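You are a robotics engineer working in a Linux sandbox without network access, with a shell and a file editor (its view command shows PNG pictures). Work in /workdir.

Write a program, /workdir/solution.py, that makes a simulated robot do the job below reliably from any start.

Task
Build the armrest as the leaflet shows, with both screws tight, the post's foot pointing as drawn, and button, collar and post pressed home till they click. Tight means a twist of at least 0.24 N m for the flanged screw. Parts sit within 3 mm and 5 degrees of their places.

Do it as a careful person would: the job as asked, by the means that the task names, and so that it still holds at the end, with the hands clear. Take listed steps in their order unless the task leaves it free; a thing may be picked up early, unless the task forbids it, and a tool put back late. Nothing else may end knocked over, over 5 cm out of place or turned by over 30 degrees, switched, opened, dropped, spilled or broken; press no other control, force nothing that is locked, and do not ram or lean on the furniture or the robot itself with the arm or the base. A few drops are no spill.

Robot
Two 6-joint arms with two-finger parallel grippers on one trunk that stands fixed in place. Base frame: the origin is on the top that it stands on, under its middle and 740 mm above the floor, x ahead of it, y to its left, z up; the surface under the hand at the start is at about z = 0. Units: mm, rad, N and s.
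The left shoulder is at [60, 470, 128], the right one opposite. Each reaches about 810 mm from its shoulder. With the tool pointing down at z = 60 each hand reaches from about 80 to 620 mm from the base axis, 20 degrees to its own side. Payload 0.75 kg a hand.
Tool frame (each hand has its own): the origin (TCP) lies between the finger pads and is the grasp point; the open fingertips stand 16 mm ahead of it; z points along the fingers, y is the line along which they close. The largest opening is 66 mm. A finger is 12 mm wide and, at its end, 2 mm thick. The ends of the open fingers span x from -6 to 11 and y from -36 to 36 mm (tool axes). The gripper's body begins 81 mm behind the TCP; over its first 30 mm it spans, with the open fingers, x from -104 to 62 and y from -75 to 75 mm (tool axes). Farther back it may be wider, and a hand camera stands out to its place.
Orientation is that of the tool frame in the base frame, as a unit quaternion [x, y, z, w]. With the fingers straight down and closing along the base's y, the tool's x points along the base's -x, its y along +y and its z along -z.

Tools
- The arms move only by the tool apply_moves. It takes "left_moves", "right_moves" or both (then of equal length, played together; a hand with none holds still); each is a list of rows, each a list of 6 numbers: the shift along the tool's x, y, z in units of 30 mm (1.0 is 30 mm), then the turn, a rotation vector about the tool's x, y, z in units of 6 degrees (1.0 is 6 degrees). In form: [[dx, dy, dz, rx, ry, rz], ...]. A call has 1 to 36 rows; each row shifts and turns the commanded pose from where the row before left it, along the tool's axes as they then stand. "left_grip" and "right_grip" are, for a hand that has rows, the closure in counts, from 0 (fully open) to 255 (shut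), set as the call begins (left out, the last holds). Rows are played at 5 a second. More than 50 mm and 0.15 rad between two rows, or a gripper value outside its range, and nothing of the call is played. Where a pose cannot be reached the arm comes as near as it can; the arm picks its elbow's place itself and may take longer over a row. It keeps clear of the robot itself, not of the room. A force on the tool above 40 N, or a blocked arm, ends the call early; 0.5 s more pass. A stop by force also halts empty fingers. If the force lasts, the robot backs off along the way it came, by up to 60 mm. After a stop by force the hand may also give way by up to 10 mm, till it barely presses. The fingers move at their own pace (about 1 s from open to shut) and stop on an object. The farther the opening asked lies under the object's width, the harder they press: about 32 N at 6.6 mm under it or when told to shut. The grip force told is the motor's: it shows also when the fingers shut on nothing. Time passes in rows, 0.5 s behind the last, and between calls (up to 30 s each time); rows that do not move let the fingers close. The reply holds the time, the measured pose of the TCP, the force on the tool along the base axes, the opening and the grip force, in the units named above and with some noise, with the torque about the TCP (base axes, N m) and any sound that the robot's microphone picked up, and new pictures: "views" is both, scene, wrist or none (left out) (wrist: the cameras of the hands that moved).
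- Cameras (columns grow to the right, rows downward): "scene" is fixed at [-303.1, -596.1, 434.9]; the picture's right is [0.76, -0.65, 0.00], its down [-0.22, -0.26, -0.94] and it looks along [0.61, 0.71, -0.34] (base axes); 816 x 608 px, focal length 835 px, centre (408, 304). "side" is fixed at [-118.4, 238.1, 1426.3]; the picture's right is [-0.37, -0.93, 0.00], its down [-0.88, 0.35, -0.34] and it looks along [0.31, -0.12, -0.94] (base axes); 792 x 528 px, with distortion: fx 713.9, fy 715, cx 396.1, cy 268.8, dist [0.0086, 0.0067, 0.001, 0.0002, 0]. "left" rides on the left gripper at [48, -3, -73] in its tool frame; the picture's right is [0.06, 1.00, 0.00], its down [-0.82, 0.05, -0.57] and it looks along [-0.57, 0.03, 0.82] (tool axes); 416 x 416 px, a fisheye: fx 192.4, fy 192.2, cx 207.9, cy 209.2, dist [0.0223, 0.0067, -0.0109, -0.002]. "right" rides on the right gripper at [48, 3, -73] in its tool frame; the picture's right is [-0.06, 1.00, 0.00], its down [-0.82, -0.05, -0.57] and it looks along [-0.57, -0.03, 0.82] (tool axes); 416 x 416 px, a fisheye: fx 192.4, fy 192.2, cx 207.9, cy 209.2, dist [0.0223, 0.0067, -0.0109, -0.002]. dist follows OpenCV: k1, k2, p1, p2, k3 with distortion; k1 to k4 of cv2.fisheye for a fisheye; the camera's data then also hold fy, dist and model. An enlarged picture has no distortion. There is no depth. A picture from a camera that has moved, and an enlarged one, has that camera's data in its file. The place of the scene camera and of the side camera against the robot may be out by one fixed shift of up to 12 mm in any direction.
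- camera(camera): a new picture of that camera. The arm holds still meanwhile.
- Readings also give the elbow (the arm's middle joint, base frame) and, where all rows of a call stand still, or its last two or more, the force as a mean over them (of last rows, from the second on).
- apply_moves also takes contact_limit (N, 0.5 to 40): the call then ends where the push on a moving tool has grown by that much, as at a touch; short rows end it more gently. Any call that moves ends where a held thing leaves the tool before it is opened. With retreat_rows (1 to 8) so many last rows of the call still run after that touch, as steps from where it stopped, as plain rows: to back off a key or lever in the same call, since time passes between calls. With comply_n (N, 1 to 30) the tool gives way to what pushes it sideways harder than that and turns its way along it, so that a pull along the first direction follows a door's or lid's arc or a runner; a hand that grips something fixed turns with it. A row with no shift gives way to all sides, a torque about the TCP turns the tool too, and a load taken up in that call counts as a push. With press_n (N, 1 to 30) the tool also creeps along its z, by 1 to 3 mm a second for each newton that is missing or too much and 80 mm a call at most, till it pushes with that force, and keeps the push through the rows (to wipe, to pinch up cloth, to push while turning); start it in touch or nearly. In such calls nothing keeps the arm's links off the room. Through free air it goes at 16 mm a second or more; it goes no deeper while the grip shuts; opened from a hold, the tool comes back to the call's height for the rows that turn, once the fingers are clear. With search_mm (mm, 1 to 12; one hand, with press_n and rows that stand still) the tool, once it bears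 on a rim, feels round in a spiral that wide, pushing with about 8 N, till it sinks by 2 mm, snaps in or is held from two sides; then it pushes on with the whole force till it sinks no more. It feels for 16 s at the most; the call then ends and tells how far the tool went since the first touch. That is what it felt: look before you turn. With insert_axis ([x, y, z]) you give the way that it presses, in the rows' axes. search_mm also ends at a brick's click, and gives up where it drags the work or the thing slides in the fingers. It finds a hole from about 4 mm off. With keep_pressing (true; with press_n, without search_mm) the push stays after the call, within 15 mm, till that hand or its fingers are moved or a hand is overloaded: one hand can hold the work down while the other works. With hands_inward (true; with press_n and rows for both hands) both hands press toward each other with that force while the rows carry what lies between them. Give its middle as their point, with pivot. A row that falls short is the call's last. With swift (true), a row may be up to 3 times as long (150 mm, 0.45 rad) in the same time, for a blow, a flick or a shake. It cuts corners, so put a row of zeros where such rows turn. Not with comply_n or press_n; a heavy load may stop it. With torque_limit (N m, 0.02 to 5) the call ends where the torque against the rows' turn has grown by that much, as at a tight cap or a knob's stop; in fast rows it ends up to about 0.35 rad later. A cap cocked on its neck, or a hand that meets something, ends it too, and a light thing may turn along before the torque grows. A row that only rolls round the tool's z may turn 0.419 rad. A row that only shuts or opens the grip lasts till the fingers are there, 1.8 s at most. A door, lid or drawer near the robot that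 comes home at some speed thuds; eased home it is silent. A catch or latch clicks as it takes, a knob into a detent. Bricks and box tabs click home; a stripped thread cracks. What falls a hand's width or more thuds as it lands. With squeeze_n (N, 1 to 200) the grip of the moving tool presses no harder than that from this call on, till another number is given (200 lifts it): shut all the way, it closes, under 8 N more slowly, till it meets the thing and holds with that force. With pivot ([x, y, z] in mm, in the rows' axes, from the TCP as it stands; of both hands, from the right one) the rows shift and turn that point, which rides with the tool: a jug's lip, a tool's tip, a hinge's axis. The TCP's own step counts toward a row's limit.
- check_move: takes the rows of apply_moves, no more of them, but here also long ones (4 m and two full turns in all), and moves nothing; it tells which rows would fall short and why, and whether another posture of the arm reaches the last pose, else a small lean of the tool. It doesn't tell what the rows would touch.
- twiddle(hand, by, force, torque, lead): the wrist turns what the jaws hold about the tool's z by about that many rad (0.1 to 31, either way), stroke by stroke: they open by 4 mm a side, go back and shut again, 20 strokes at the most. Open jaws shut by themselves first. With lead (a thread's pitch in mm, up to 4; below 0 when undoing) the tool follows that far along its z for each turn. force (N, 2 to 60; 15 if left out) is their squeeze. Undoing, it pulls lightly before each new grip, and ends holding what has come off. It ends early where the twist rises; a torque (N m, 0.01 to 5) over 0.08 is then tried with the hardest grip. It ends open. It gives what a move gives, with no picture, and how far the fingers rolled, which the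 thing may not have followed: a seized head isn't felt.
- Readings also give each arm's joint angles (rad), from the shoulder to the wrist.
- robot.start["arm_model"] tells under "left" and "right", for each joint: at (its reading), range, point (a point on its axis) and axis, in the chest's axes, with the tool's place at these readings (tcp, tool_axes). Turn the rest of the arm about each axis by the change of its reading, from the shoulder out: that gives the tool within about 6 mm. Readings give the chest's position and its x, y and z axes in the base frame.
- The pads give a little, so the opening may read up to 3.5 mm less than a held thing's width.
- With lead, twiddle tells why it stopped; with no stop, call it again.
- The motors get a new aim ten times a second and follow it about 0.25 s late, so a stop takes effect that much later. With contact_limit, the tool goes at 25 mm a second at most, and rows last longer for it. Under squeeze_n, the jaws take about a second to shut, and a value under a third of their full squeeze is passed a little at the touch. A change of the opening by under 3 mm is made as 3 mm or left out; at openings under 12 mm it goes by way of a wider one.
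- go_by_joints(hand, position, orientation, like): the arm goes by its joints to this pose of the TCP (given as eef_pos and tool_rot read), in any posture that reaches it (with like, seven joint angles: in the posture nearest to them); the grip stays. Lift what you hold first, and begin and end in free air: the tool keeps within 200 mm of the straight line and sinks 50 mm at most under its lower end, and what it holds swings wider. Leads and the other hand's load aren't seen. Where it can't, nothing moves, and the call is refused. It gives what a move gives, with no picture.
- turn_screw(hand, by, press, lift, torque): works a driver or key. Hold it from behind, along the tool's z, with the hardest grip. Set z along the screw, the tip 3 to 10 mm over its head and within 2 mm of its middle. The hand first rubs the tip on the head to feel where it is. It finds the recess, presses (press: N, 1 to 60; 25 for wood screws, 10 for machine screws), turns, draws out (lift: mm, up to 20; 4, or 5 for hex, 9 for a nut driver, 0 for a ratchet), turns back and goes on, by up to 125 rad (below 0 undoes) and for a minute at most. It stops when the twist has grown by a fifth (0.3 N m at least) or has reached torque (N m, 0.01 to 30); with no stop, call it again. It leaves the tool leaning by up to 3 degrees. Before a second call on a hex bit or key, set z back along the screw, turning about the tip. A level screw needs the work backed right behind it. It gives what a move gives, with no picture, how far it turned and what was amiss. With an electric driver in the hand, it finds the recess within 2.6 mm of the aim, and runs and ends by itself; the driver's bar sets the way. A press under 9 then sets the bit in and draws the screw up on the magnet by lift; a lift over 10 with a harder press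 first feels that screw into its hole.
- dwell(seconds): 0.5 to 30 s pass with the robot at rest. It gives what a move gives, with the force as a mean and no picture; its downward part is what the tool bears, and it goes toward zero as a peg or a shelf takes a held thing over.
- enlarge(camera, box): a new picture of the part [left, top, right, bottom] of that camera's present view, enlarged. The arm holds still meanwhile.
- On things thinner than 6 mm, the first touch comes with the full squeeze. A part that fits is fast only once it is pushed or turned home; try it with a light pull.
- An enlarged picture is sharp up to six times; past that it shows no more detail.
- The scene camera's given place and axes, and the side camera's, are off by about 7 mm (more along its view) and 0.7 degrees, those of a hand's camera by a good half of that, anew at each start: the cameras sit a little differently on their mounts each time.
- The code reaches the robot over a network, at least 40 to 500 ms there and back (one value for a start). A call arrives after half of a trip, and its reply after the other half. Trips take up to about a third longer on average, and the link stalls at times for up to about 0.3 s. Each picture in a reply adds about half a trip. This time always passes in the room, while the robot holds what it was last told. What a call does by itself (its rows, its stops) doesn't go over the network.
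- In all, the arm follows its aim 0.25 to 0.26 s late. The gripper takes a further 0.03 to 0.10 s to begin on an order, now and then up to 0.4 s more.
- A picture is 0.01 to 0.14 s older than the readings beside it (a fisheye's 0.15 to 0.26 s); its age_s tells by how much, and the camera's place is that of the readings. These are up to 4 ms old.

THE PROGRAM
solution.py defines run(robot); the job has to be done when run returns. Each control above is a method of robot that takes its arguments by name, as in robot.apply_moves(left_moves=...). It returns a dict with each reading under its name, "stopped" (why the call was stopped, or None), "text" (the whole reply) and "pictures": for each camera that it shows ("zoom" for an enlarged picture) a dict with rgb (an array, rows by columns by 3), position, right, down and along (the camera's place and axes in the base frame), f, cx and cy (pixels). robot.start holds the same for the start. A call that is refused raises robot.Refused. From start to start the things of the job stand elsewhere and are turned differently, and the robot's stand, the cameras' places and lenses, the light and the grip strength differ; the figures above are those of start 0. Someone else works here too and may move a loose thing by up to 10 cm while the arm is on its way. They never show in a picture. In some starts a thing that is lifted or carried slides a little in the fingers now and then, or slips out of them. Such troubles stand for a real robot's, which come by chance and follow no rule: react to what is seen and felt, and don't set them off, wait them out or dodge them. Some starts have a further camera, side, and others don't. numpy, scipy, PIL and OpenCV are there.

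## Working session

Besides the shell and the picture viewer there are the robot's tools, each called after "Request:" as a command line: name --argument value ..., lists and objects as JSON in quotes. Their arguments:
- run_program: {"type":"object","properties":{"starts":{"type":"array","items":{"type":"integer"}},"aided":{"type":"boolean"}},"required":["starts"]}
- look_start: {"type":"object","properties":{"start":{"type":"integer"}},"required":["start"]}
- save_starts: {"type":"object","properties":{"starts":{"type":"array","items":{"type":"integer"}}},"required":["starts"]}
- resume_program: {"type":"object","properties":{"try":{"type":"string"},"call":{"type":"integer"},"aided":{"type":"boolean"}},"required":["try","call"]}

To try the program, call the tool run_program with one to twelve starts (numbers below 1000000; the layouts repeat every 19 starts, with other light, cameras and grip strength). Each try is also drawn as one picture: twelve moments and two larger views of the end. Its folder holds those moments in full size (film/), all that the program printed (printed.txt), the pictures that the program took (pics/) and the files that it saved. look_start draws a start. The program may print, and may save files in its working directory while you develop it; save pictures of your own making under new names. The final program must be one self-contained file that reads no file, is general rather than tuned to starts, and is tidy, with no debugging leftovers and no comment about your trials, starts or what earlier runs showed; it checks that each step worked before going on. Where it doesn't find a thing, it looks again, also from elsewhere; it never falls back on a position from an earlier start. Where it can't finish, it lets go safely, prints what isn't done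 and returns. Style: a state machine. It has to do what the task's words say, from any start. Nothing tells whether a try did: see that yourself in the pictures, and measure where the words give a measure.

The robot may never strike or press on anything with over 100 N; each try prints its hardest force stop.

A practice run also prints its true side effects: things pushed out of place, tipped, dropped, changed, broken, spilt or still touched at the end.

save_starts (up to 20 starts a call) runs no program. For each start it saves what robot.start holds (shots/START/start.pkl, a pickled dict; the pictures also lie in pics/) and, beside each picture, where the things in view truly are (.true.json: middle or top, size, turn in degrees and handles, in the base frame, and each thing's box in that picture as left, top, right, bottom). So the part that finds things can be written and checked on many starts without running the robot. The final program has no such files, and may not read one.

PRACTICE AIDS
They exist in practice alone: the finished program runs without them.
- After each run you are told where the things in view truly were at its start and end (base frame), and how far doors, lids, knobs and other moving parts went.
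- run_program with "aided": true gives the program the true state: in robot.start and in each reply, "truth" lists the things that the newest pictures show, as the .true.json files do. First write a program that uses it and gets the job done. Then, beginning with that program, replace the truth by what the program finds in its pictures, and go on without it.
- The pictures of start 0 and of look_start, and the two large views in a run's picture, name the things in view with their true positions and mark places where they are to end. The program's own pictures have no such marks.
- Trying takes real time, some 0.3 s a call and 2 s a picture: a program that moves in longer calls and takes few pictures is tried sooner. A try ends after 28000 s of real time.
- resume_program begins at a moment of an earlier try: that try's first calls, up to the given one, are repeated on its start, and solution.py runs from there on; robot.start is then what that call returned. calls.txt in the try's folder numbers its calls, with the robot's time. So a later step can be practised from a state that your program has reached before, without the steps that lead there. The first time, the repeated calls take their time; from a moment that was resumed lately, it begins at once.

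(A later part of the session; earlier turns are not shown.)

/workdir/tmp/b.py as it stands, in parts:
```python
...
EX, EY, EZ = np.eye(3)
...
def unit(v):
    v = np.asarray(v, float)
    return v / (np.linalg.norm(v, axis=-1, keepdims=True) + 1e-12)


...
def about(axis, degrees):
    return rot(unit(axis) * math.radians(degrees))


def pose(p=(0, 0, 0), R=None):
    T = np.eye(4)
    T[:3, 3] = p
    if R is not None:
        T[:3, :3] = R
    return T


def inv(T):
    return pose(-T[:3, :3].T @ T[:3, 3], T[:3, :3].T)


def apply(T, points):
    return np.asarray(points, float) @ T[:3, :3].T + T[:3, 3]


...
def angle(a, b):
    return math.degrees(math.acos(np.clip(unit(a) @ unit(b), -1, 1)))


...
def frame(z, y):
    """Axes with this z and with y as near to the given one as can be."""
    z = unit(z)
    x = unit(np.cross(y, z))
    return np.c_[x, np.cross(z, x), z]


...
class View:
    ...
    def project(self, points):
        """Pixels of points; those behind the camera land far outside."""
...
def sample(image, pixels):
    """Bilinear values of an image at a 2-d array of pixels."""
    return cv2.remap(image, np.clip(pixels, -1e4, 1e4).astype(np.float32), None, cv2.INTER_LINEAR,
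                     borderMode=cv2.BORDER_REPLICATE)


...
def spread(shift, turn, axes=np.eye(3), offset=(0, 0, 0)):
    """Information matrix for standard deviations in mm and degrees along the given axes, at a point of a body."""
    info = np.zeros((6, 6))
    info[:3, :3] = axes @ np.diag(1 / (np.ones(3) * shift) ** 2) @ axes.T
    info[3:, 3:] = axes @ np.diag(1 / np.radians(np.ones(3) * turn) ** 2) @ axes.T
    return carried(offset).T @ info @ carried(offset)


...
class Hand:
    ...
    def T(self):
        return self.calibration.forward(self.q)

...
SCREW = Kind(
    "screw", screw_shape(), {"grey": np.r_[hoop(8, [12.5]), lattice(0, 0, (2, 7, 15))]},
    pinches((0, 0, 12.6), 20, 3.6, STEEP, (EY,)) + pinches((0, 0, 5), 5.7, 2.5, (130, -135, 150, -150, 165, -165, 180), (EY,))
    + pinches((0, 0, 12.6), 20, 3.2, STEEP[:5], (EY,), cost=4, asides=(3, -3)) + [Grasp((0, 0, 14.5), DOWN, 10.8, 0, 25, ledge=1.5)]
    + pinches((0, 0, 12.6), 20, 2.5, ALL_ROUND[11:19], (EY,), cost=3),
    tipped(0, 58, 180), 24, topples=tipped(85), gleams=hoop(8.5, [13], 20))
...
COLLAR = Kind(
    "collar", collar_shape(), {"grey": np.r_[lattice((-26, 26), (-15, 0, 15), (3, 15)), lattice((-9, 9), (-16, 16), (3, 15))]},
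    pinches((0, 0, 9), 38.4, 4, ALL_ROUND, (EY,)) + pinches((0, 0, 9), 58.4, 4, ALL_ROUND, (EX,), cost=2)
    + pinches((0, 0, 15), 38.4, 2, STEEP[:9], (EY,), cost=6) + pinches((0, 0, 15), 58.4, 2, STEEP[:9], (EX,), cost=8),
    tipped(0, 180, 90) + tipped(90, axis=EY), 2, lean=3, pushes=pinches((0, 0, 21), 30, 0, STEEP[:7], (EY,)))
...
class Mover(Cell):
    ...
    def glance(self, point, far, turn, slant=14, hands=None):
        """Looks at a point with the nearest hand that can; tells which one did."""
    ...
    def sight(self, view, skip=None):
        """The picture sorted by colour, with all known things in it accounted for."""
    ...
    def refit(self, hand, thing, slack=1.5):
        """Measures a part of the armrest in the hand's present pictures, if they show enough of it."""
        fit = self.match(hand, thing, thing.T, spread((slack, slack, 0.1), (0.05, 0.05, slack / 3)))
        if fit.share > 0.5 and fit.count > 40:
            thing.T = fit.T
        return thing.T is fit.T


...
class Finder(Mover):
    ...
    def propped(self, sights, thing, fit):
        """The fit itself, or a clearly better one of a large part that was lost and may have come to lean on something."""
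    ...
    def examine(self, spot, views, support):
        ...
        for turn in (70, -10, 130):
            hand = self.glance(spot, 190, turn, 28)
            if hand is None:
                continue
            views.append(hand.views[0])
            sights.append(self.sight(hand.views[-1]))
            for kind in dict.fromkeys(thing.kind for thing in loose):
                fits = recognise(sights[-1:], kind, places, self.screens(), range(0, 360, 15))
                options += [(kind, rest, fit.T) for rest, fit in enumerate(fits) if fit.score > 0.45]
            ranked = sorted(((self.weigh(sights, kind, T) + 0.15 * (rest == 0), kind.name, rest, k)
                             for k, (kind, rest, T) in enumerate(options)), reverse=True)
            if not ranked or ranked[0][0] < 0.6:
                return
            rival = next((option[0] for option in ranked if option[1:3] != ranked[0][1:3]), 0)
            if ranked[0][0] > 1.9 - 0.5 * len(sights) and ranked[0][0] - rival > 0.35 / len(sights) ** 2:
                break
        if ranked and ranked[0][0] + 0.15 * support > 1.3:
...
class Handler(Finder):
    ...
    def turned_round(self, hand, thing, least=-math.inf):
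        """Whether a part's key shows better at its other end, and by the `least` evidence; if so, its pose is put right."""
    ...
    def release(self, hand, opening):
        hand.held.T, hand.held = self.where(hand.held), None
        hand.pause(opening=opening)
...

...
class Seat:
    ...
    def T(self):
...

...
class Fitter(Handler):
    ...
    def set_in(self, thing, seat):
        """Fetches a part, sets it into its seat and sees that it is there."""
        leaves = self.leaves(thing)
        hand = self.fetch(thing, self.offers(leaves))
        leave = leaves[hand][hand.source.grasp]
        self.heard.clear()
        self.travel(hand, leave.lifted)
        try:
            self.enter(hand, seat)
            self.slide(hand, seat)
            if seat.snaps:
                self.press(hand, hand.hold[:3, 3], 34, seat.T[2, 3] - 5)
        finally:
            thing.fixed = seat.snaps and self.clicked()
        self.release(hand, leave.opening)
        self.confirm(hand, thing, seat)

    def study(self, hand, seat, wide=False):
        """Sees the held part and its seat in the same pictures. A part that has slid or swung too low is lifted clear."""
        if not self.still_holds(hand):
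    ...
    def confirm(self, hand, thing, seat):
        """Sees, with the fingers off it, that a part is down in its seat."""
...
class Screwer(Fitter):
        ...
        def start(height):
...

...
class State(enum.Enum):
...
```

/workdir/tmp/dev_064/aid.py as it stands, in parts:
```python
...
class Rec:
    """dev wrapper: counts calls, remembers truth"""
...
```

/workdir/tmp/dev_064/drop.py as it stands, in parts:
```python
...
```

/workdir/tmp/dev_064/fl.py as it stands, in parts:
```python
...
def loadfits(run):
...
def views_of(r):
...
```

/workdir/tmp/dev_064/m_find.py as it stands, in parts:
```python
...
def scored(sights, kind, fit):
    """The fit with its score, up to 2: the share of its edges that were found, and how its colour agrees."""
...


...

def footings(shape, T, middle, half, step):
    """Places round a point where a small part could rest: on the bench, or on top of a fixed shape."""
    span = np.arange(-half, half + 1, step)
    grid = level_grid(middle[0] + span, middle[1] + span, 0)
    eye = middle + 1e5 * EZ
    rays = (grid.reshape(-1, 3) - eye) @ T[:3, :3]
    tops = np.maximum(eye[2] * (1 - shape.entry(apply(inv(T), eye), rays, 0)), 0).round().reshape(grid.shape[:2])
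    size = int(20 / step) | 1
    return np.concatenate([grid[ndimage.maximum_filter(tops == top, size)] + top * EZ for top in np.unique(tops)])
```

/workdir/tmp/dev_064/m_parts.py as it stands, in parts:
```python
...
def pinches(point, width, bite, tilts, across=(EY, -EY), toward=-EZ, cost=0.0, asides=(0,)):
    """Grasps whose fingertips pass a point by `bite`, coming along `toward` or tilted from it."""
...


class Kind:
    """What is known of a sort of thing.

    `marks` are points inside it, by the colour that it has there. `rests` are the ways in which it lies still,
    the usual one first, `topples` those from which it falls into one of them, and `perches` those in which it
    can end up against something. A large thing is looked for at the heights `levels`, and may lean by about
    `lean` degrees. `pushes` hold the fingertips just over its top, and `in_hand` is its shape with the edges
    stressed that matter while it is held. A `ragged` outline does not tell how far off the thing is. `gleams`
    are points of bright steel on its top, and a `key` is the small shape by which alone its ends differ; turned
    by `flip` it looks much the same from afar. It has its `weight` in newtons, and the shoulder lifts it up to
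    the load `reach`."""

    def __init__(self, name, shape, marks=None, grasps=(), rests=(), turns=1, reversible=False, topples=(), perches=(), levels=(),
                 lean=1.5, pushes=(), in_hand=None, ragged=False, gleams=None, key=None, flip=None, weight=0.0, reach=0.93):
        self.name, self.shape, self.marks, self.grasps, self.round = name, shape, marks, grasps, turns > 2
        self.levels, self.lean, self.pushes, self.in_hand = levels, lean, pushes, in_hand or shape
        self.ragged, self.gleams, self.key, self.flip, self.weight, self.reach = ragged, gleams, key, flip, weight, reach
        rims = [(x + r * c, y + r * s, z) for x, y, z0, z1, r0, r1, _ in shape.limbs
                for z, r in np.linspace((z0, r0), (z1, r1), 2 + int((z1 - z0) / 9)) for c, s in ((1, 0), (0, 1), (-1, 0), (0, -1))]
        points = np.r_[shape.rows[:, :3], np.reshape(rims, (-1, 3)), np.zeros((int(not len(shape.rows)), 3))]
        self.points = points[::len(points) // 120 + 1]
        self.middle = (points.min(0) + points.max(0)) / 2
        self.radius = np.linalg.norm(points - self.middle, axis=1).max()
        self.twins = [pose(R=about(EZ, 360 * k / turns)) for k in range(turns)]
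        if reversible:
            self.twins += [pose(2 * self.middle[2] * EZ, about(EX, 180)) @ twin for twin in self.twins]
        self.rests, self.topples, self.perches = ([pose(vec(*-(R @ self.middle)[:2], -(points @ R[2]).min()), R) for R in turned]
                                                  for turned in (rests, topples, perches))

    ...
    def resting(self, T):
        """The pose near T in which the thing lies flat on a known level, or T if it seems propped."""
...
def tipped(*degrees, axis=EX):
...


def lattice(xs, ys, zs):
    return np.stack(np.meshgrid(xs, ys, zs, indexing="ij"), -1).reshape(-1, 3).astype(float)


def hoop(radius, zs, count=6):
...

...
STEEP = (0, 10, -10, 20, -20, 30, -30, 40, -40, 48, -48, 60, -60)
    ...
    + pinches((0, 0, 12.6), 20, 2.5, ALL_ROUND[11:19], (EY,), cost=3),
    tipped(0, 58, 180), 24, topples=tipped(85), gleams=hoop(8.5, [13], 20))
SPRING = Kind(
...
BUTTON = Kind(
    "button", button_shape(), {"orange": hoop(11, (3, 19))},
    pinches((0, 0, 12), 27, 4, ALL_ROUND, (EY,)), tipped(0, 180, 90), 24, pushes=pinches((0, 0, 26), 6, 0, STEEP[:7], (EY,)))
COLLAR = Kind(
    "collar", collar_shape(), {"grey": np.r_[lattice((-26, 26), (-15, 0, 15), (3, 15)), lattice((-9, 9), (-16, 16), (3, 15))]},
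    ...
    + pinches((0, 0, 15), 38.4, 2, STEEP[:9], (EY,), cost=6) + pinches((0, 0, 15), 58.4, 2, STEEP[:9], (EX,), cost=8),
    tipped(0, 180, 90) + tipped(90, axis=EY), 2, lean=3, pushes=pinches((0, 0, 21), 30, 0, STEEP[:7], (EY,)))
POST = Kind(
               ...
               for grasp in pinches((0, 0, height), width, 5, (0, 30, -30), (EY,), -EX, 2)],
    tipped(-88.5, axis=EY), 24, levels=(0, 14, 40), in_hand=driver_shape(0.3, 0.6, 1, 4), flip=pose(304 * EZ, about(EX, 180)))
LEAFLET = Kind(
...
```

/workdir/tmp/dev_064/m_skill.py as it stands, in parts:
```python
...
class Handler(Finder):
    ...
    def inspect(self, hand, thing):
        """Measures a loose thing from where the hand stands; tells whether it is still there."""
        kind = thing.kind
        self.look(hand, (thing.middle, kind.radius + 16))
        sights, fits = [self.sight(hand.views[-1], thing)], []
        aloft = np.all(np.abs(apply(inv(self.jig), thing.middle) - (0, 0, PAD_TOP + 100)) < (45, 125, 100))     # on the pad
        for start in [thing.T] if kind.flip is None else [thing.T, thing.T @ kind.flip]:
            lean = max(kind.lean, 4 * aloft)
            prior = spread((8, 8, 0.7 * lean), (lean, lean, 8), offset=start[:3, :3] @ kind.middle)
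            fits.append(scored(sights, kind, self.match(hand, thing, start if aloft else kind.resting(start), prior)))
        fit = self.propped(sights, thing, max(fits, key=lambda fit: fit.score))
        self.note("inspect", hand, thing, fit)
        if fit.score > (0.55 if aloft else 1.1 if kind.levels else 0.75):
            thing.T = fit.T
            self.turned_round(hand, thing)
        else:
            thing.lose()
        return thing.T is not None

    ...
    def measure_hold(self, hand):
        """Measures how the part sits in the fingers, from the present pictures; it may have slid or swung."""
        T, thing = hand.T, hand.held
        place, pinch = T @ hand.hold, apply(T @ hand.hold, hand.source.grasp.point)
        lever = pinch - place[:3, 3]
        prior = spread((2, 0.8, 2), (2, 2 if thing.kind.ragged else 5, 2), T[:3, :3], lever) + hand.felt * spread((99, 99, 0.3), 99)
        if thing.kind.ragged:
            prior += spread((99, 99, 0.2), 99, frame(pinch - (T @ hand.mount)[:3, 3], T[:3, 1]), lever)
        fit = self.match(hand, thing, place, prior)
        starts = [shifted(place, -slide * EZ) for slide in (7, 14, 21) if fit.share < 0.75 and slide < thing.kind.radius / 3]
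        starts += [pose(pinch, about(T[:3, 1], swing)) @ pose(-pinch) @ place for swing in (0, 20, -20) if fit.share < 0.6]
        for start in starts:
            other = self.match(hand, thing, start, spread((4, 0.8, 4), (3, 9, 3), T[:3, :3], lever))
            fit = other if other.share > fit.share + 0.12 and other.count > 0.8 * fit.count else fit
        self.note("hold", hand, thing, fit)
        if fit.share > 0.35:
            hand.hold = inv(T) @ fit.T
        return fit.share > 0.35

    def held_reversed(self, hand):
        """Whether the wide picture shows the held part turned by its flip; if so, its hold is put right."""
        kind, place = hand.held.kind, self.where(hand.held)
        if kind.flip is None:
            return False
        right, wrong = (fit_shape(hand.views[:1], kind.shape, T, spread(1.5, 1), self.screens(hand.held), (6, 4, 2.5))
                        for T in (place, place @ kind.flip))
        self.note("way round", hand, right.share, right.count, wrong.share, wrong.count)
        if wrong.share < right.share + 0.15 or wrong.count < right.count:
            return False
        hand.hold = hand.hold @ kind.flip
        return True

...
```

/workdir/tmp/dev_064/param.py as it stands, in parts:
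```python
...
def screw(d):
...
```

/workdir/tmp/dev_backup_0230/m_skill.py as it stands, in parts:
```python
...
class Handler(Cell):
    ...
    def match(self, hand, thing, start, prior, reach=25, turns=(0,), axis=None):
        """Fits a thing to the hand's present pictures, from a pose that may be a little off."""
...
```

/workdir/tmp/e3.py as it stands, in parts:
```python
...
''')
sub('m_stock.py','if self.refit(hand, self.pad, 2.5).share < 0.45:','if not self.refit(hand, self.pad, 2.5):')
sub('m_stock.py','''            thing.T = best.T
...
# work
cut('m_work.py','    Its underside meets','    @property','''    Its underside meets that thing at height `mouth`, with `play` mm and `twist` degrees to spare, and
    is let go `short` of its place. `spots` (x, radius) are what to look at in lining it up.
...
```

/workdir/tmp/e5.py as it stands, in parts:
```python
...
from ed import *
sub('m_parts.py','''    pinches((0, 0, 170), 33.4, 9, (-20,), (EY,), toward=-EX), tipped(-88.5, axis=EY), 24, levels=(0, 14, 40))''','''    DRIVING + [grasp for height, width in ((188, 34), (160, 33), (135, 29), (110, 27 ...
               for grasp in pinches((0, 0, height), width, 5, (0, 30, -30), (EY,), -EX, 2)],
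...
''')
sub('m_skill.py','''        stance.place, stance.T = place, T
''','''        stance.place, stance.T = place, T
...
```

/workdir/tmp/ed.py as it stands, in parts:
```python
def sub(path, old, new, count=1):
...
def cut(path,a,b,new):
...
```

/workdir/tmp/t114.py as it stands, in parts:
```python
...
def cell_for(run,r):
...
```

View /workdir/tmp/m.png

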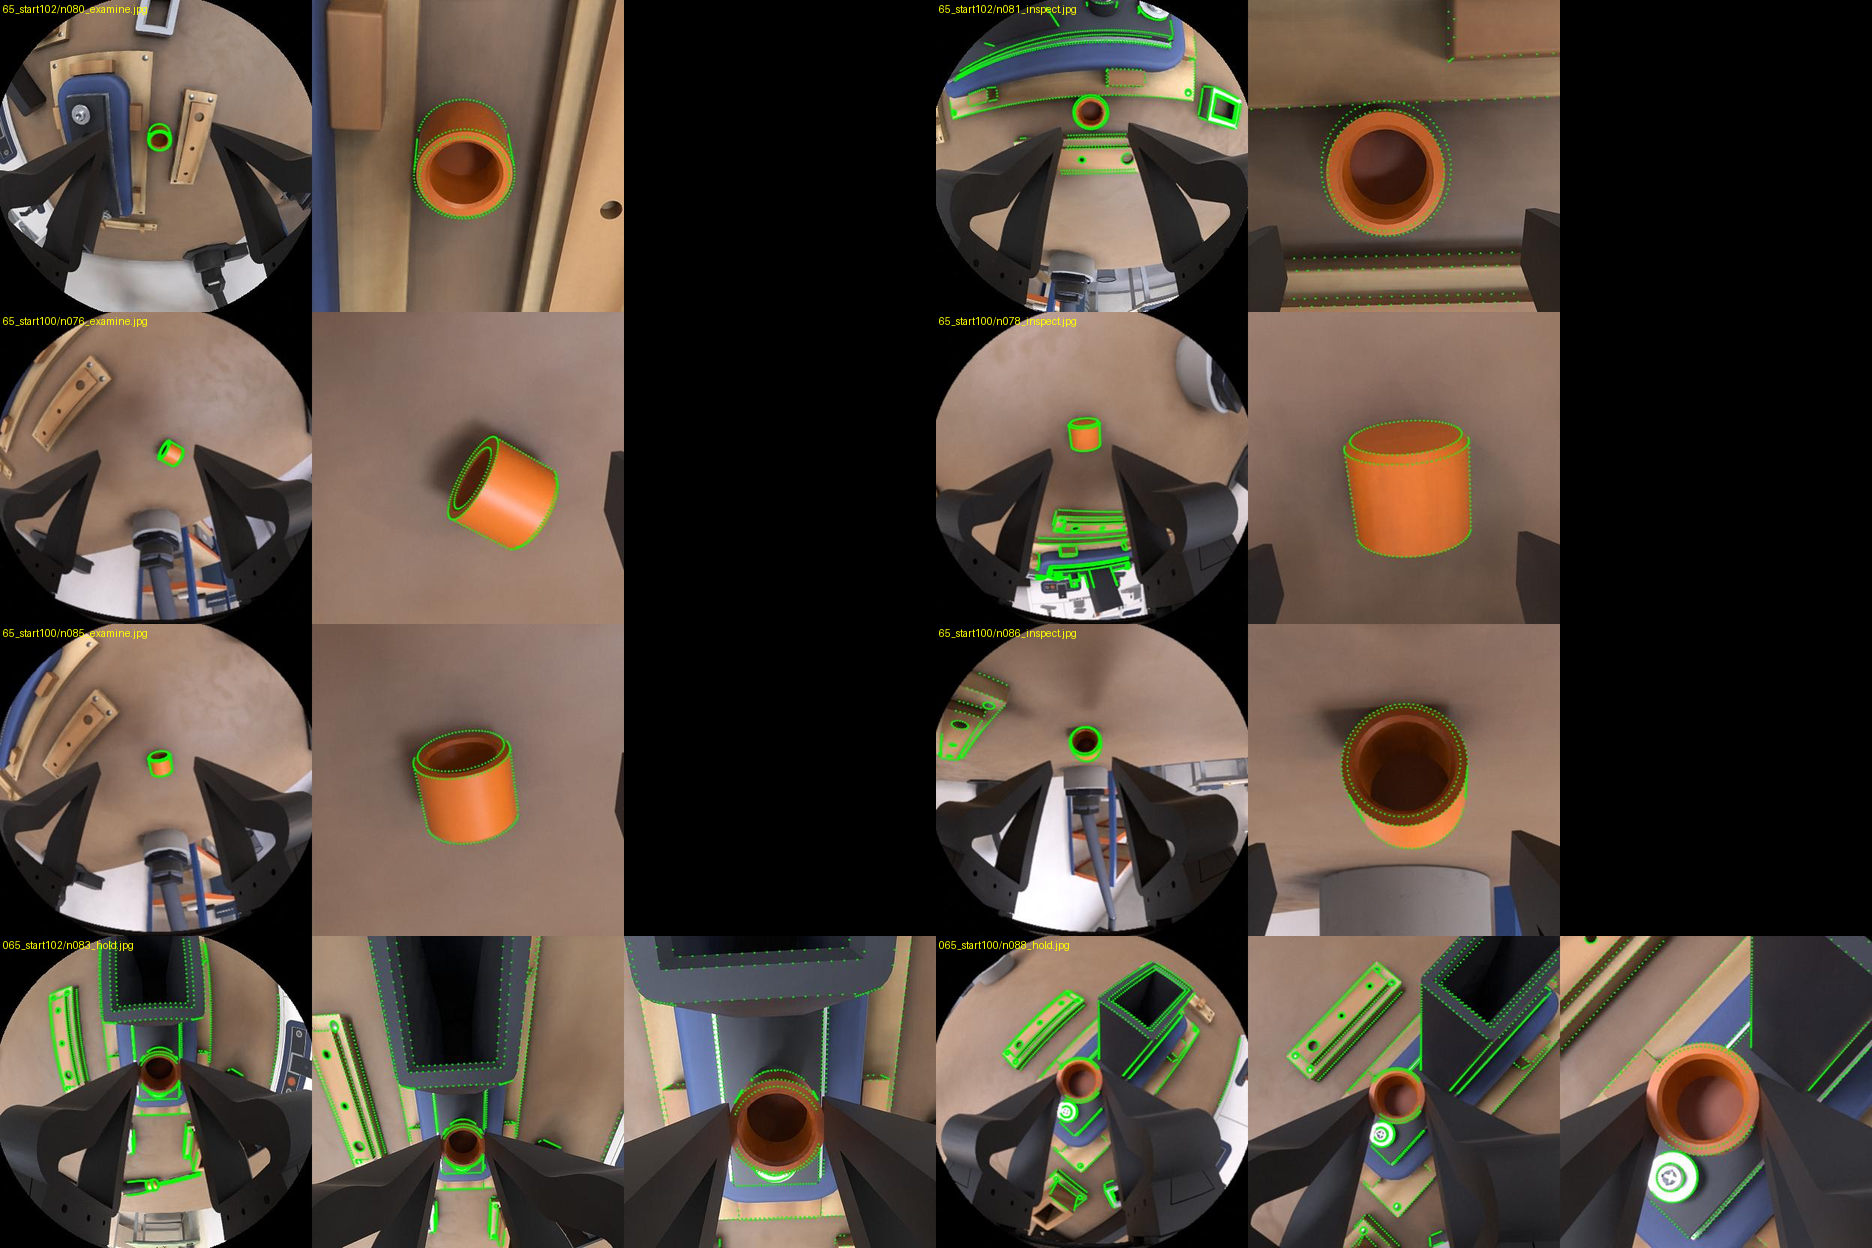

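```bash
cd /workdir/runs; ls 065_start97/n03[1-3]* 065_start96/n09[0-4]* 065_start96/n0[0-9][0-9]_inspect.jpg | tr '\n' ' '; grep -n "inspect . collar" 065_start9[89]/log.txt | cut -c1-200; python ../tools_montage.py ../tmp/m.png 2 0.7 065_start97/n032_examine.jpg 065_start97/n033_inspect.jpg 065_start96/n091_examine.jpg 065_start96/n092_inspect.jpg $(ls 065_start98/n*_inspect.jpg | tail -2); sed -n '/^def screw_shape/,/^def spring_shape/p' ../dev/m_shapes.py; cat ../tmp/t114.py
```

```text
065_start96/n013_inspect.jpg 065_start96/n014_inspect.jpg 065_start96/n023_inspect.jpg 065_start96/n031_inspect.jpg 065_start96/n038_inspect.jpg 065_start96/n045_inspect.jpg 065_start96/n049_inspect.jpg 065_start96/n056_inspect.jpg 065_start96/n058_inspect.jpg 065_start96/n060_inspect.jpg 065_start96/n061_inspect.jpg 065_start96/n063_inspect.jpg 065_start96/n065_inspect.jpg 065_start96/n068_inspect.jpg 065_start96/n071_inspect.jpg 065_start96/n078_inspect.jpg 065_start96/n080_inspect.jpg 065_start96/n086_inspect.jpg 065_start96/n090_examine.jpg 065_start96/n091_examine.jpg 065_start96/n092_inspect.jpg 065_start96/n092_inspect.jpg 065_start96/n093_refit.jpg 065_start96/n094_hold.jpg 065_start97/n031_examine.jpg 065_start97/n032_examine.jpg 065_start97/n033_inspect.jpg 065_start98/log.txt:230:434 560s inspect r collar sh 1.00 n 362 sc 1.69 moved [1.02 -0.98 0.31 0.05 -0.61 -0.18] p [617.4 -179.6 7.8] tilt 0 ERR [1.01 0.52 -1.24] yaw -34 tilt 0 z 0.0 #76
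065_start98/log.txt:245:466 611s inspect l collar sh 0.97 n 325 sc 1.63 moved [-0.0 0.3 0.7 -2.1 4.3 -0.7] p [496.5 151.1 8.5] tilt 180 ERR [0.11 0.53 -0.49] yaw 130 tilt 180 z 0.0 #79
065_start98/log.txt:261:505 663s inspect l collar sh 1.00 n 334 sc 1.71 moved [0.48 -0.16 0.27 -0.35 0.16 -0.15] p [455.9 344.4 8.8] tilt 180 ERR [1.3 -1.4 -31.2] yaw -179 tilt 180 z 31.0 #84
065_start98/log.txt:275:542 715s inspect l collar sh 0.88 n 365 sc 1.59 moved [-2.0 -3.5 -6.6 1.4 0.0 -0.4] p [452.6 343.1 28.4] tilt 90 ERR [-0.03 -0.76 -0.60] yaw 60 tilt 90 z 0.0 #88
def screw_shape():
    shape = Shape(0.8)
    shape.drum(0, 0, 0, 12, 2.85, weight=0.5)
    shape.ring(0, 0, 0.3, 2.7, up=-1, weight=0.5)
    shape.drum(0, 0, 12, 13, 10, weight=0)
    shape.ring(0, 0, 12.5, 10, lean=0.2)
    shape.ring(0, 0, 12.3, 10, up=-1, weight=0.3)
    shape.drum(0, 0, 13, 16, 5.4, weight=0.3)
    shape.ring(0, 0, 13, 5.4, up=-1, weight=0.3)
    shape.ring(0, 0, 16, 5.4, lean=1, weight=0.3)
    return shape


def spring_shape():
import sys; sys.path.insert(0,'/workdir/dev'); sys.path.insert(0,'/workdir/tmp')
from t75 import *
import glob
FL=pose(R=about(EZ,180))
def cell_for(run,r):
    c=load(run,min(int(f.split('_')[-1][:-4]) for f in glob.glob(f'/workdir/runs/{run}/ck_*.pkl'))); c.note=lambda *a:None
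    th=[t for t in c.things if t.kind.name==r['kind']][0]
    c.__class__=Job; c.things=[Thing(KINDS[k],T) for k,T in r['things']]+[th]; th.T=r['start']; c.jig=r['jig']
    h=c.hands[0]; h.views=views_of(r); return c,h,th
if __name__=='__main__':
  for run in ('059_start0','059_start2','059_start5','059_start10','059_start17','058_start79'):
    for r in loadfits(run+'/'):
        if r['kind']=='post' and r['by']=='inspect':
            c,h,th=cell_for(run,r); S=[c.sight(h.views[-1],th)]
            print(run,r['n'],['%.2f/%.2f'%(f.share,f.score) for f in (scored(S,POST,c.match(h,th,T,r['prior'])) for T in (r['start'],r['start']@FL))])
```

View /workdir/tmp/m.png

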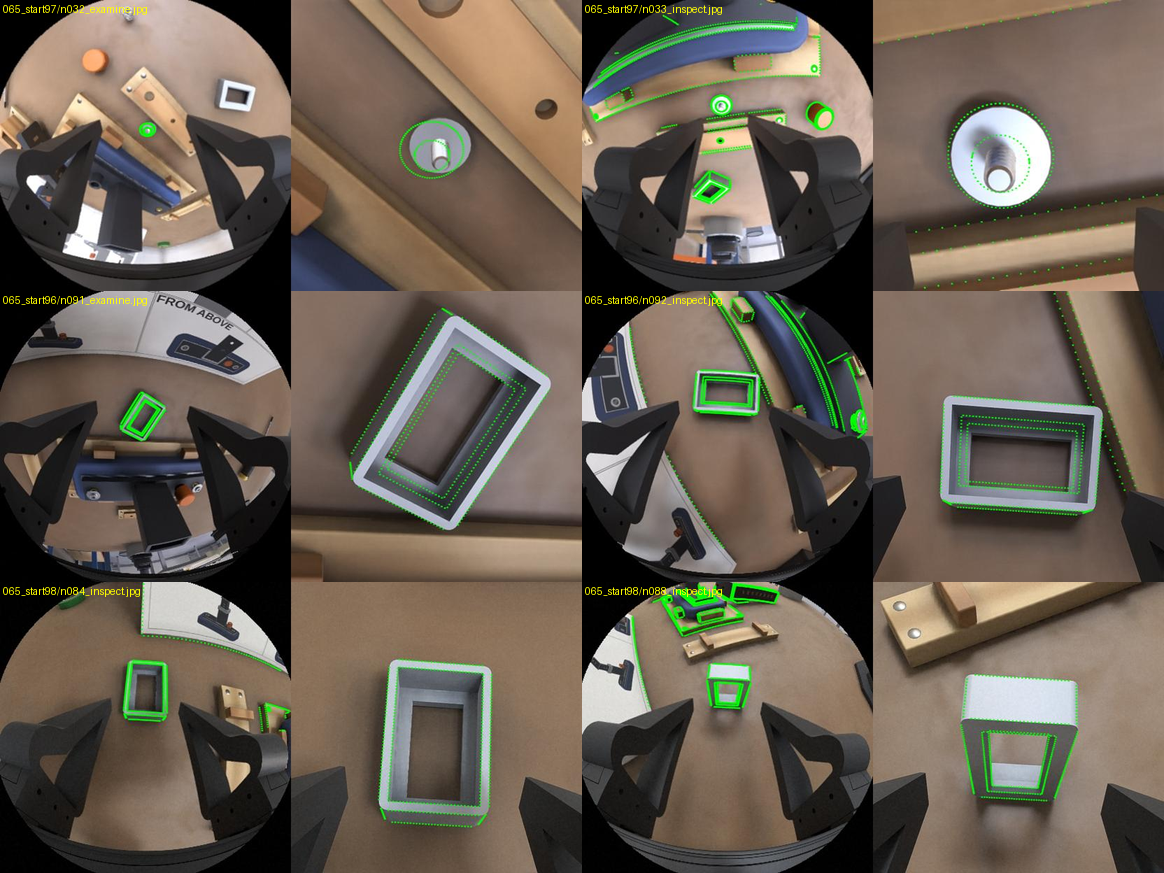

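```bash
cd /workdir/tmp; cat > e1.py <<'EOF'
from ed import *
sub('m_parts.py','''    are points of bright steel on its top, and a `key` is the small shape by which alone its ends differ; turned
    by `flip` it looks much the same from afar. It has its `weight` in newtons, and the shoulder lifts it up to
    the load `reach`."""
''','''    are points of bright steel on its top, and a `key` is the small shape by which alone its ends differ; turned
    by `flip` it looks much the same from afar. `rim` is the radius of the edge round a hollow underside.
    It has its `weight` in newtons, and the shoulder lifts it up to the load `reach`."""
''')
sub('m_parts.py','''gleams=None, key=None, flip=None, weight=0.0, reach=0.93):''','''gleams=None, key=None, flip=None, rim=0.0, weight=0.0, reach=0.93):''')
sub('m_parts.py','''        self.ragged, self.gleams, self.key, self.flip, self.weight, self.reach = ragged, gleams, key, flip, weight, reach
''','''        self.ragged, self.gleams, self.key, self.flip, self.rim = ragged, gleams, key, flip, rim
        self.weight, self.reach = weight, reach
''')
sub('m_parts.py','''def lattice(xs, ys, zs):''','''def upended(height):
    return pose(height * EZ, about(EX, 180))


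def lattice(xs, ys, zs):''')
sub('m_parts.py','''gleams=hoop(8.5, [13], 20))''','''gleams=hoop(8.5, [13], 20), flip=upended(16))''')
sub('m_parts.py','''tipped(0, 180, 90), 24, pushes=pinches((0, 0, 26), 6, 0, STEEP[:7], (EY,)))''','''tipped(0, 180, 90), 24,
    pushes=pinches((0, 0, 26), 6, 0, STEEP[:7], (EY,)), rim=11.4)''')
sub('m_parts.py','''pushes=pinches((0, 0, 21), 30, 0, STEEP[:7], (EY,)))''','''pushes=pinches((0, 0, 21), 30, 0, STEEP[:7], (EY,)), flip=upended(17))''')
sub('m_parts.py','''flip=pose(304 * EZ, about(EX, 180)))''','''flip=upended(304))''')
sub('m_find.py','''def footings(''','''def hollowness(view, kind, T):
    """How much darker than its rim the middle of a cup's nearer end is, and whether that end should be the hollow one."""
    eye = apply(inv(T), view.T[:3, 3]) - kind.middle
    if abs(unit(eye)[2]) < 0.3:
        return None
    level, red = kind.middle[2] * (1 + np.sign(eye[2])), np.ascontiguousarray(view.smooth[..., 0])
    middle, rim = (sample(red, view.project(apply(T, hoop(radius, [level], 16)))[None]) for radius in (0.45 * kind.rim, kind.rim))
    return 1 - np.percentile(middle, 30) / max(np.percentile(rim, 60), 1), eye[2] < 0


def footings(''')
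sub('m_skill.py','''        fit = self.propped(sights, thing, max(fits, key=lambda fit: fit.score))
''','''        fit = self.propped(sights, thing, fits[-1] if fits[-1].score > fits[0].score + 0.12 * (not kind.levels) else fits[0])
''')
sub('m_skill.py','''        if kind.flip is None:
            return False
        right, wrong''','''        if kind.flip is None or not kind.levels:
            return False
        right, wrong''')
sub('m_skill.py','''        if thing.kind.ragged:
            prior += spread((99, 99, 0.2), 99, frame(pinch - (T @ hand.mount)[:3, 3], T[:3, 1]), lever)
        fit = self.match(hand, thing, place, prior)
''','''        range_kept = thing.kind.ragged * spread((99, 99, 0.2), 99, frame(pinch - (T @ hand.mount)[:3, 3], T[:3, 1]), lever)
        fit = self.match(hand, thing, place, prior + range_kept)
''')
sub('m_skill.py','''spread((4, 0.8, 4), (3, 9, 3), T[:3, :3], lever))''','''spread((4, 0.8, 4), (3, 9, 3), T[:3, :3], lever) + range_kept)''')
EOF
python e1.py; cat > t124.py <<'EOF'
from t114 import *
runs=sorted(glob.glob('/workdir/runs/065_*')+glob.glob('/workdir/runs/05[0-6]_*'))
runs=[r.split('/')[-1] for r in runs if os.path.exists(r+'/fits.pkl')][::-1][int(sys.argv[1])::2]
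t0=time.time()
for run in runs:
    if time.time()-t0>45: break
    ln=None; out=[]
    try: recs=list(loadfits(run+'/'))
    except Exception as e: continue
    for r in recs:
        if r['by']!='inspect' or r['n']==ln or not r['truth']: continue
        ln=r['n']; t=min(r['truth'],key=lambda t:np.linalg.norm(apply(r['shift0'],t['centre'])-r['start'][:3,3]))
        if r['kind']=='button':
            v=views_of(r)[-1]; h=hollowness(v,BUTTON,r['fit'][0]); out.append('but t%d/%.0f %s'%(t['tilt'],angle(r['fit'][0][:3,2],EZ),'-' if h is None else '%.2f%s'%(h[0],'H' if h[1] else 'c')))
        elif r['kind'] in('screw','collar'):
            c,h,th=cell_for(run,r); S=[c.sight(h.views[-1],th)]; k=th.kind
            f=[scored(S,k,c.match(h,th,T,r['prior'])) for T in (r['start'],k.resting(r['start']@k.flip))]
            out.append('%s t%d/%.0f %+.2f'%(k.name[:3],t['tilt'],angle(r['start'][:3,2],EZ),f[1].score-f[0].score))
    print(run,' | '.join(out)[:420],flush=True)
EOF
timeout 100 python t124.py 0 & timeout 100 python t124.py 1; wait
```

```text
065_start99 scr t0/0 -0.45 | scr t29/29 -0.28 | scr t0/0 -0.49
065_start98 scr t0/0 -0.74 | scr t57/58 -0.31 | scr t0/0 -0.34 | but t0/0 0.02c | but t0/0 0.02c | col t0/0 -0.47 | col t180/180 -0.28 | col t180/180 -0.34 | col t90/91 -0.31
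065_start96 scr t180/180 -0.90 | scr t0/0 -0.73 | scr t180/180 -0.59 | scr t57/58 -0.19 | but t0/1 0.09c | but t0/0 0.07c | col t0/0 -0.49 | col t180/0 +0.32 | col t180/180 -0.31
065_start97 scr t0/0 -0.78 | scr t180/0 +0.82 | scr t180/0 +0.60 | scr t180/0 +0.99 | scr t180/0 +0.24 | scr t180/0 +0.50 | scr t180/0 +0.17 | scr t180/0 +1.03 | scr t180/0 +0.48 | scr t180/0 +0.62 | scr t180/0 +1.02 | scr t180/0 +0.89 | scr t180/0 +0.31 | scr t180/0 +0.32 | scr t180/0 +0.97 | scr t180/0 +0.71 | scr t180/0 +0.16 | scr t180/0 +0.63 | scr t180/0 +0.01 | scr t180/0 +0.30 | scr t180/0 +0.13 | scr t180/180 -0.42 | sc
065_start109 scr t0/0 +0.00 | scr t180/0 +0.59 | scr t180/0 +0.84 | scr t180/180 -0.07 | scr t180/180 -0.48 | scr t180/0 -0.28 | scr t180/0 +0.63 | scr t180/0 +0.10 | scr t180/0 -0.63 | scr t180/0 +0.77 | scr t180/180 -0.30 | scr t180/180 -0.91 | scr t57/58 -0.57 | scr t0/0 -0.50
065_start95 scr t0/0 -0.59 | scr t0/0 -0.41 | scr t0/0 -0.61
065_start102 scr t0/0 -0.37 | scr t30/30 -0.27 | scr t0/0 -0.54 | but t0/0 -0.01c | but t180/1 0.72c | but t90/90 0.56c
065_start104 scr t0/0 -0.68 | scr t180/180 -0.48 | scr t57/58 -0.23 | scr t0/0 -0.47 | but t0/0 0.01c | but t180/0 0.59c
065_start100 scr t0/0 -0.54 | scr t180/180 -0.60 | scr t180/180 -0.50 | scr t57/58 -0.05 | scr t0/0 +0.02 | but t0/0 -0.00c | but t90/90 0.06c | but t90/93 0.09c | but t90/90 0.55c | but t90/90 0.49c
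065_start101 scr t0/0 -0.45 | scr t138/0 +0.32
056_start55 
055_start60 scr t0/0 -0.79 | scr t0/0 -0.55 | but t0/0 0.01c | col t0/0 -0.48
055_start57 scr t0/0 -1.05 | scr t0/0 -0.68 | but t0/0 0.00c | col t0/0 -0.38
055_start58 scr t180/180 -0.93 | scr t0/0 -0.67 | scr t180/0 +0.48 | scr t180/0 +0.84 | scr t180/0 +1.00 | scr t180/0 +0.20 | scr t180/180 -0.43 | scr t57/58 -0.30 | but t0/0 0.01c | col t0/0 -0.50
055_start55 scr t0/0 -0.28 | scr t0/0 -0.49 | but t0/0 0.04c | but t0/0 0.00c | col t0/0 -0.37
055_start53 scr t0/0 -0.51 | scr t0/0 -0.63 | but t0/0 0.03c | col t0/0 -0.52
055_start51 scr t0/0 -0.47 | scr t0/0 -0.76 | but t0/0 0.01c | col t0/0 -0.35 | col t0/0 -0.40
055_start56 scr t0/0 -1.12 | scr t57/0 -0.06 | scr t57/58 -0.25 | scr t57/58 -0.29 | scr t57/58 -0.21 | scr t57/58 -0.23 | scr t57/58 -0.26 | scr t57/58 -0.22 | scr t57/58 -0.21 | scr t57/58 -0.35 | scr t57/58 -0.28
055_start39 scr t180/180 -0.87 | scr t0/0 -0.60 | scr t180/180 -0.37 | scr t180/180 -0.57 | scr t57/58 -0.20 | but t0/1 0.01c | col t0/0 -0.49
055_start54 scr t0/0 -0.68 | scr t0/0 -0.36 | but t0/0 0.01c | col t0/0 -0.41
054_start49 scr t0/0 -0.57 | scr t57/0 +0.00 | scr t57/58 -0.24 | scr t57/58 -0.24 | but t0/0 0.01c | col t0/0 -0.41
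054_start47 scr t0/0 -0.62 | scr t0/0 -0.47 | but t0/0 0.01c | col t0/0 -0.40
055_start52 scr t0/0 +0.00 | scr t180/180 -0.57 | scr t57/58 -0.28 | scr t0/0 -0.54 | but t0/0 0.01c | col t0/0 -0.41
054_start45 scr t0/0 -0.37 | scr t0/0 -0.60 | but t0/0 -0.00c | col t0/0 -0.46
```

```bash
cd /workdir/tmp; cat > e1.py <<'EOF'
from ed import *
cut('m_find.py','def hollowness(','def footings(','''def end_for_end(view, kind, T):
    """The pose T, or the upended one if a cup's nearer end shows that: only the hollow end is dark inside its rim."""
    eye = apply(inv(T), view.T[:3, 3]) - kind.middle
    if not kind.rim or abs(unit(eye)[2]) < 0.3:
        return T
    level, red = kind.middle[2] * (1 + np.sign(eye[2])), np.ascontiguousarray(view.smooth[..., 0])
    middle, rim = (sample(red, view.project(apply(T, hoop(radius, [level], 16)))[None]) for radius in (0.45 * kind.rim, kind.rim))
    ratio = np.percentile(middle, 30) / max(np.percentile(rim, 60), 1)
    return T @ upended(2 * kind.middle[2]) if (ratio < 0.67 if eye[2] > 0 else ratio > 0.85) else T


''')
sub('m_stock.py','''options += [(kind, rest, fit.T) for rest''','''options += [(kind, rest, end_for_end(hand.views[-1], kind, fit.T)) for rest''')
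sub('m_skill.py','''            thing.T = fit.T
            self.turned_round(hand, thing)
''','''            thing.T = end_for_end(hand.views[-1], kind, fit.T)
            self.turned_round(hand, thing)
''')
sub('m_work.py','''        self.release(hand, leave.opening)
        self.confirm(hand, thing, seat)
''','''        self.release(hand, leave.opening)
        if thing.kind.ragged and angle(hand.T[:3, 2], -EZ) > 50:      # from the side, beside the seat looks like in it
            hand = self.glance(thing.middle, 160, next(seat.turns), 24) or hand
        self.confirm(hand, thing, seat)
''')
EOF
python e1.py; cd ..; cat >> dev/drop.py <<'EOF'
class DropJob3(DropJob):
    skip=False; TRIES=6
    def do_run_down(s):
        return State.SPRING if all(screw.fixed for screw in s.screws) else State.INSERT
def go3(robot,drops,limit,until=None):
    aid.REAL_LIMIT=limit
    j=DropJob3(Rec(robot)); j.drops=dict(drops); j.until=until
    j.rng=np.random.default_rng(int(np.asarray(robot.start['pictures']['left']['rgb']).sum())%100000); j.run()
EOF
cat > solution.py <<'EOF'
import sys; sys.path.insert(0,'/workdir/dev')
from drop import *
def run(robot): go3(robot,dict(screw=1,spring=1,button=1,collar=1),1150,until='POST')
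EOF
python -c "
import solution
from drop import *
print(BUTTON.middle, SCREW.middle, COLLAR.middle)"; python build.py tmp/b.py && python tmp/lint.py tmp/b.py
```

```text
[ 0.  0. 11.] [-0.  0.  8.] [0.  0.  8.5]
3133 lines; longest 139
default never overridden edge_steps count 345
default never overridden scatter count 438
over 140: 0 over 120: 76
```

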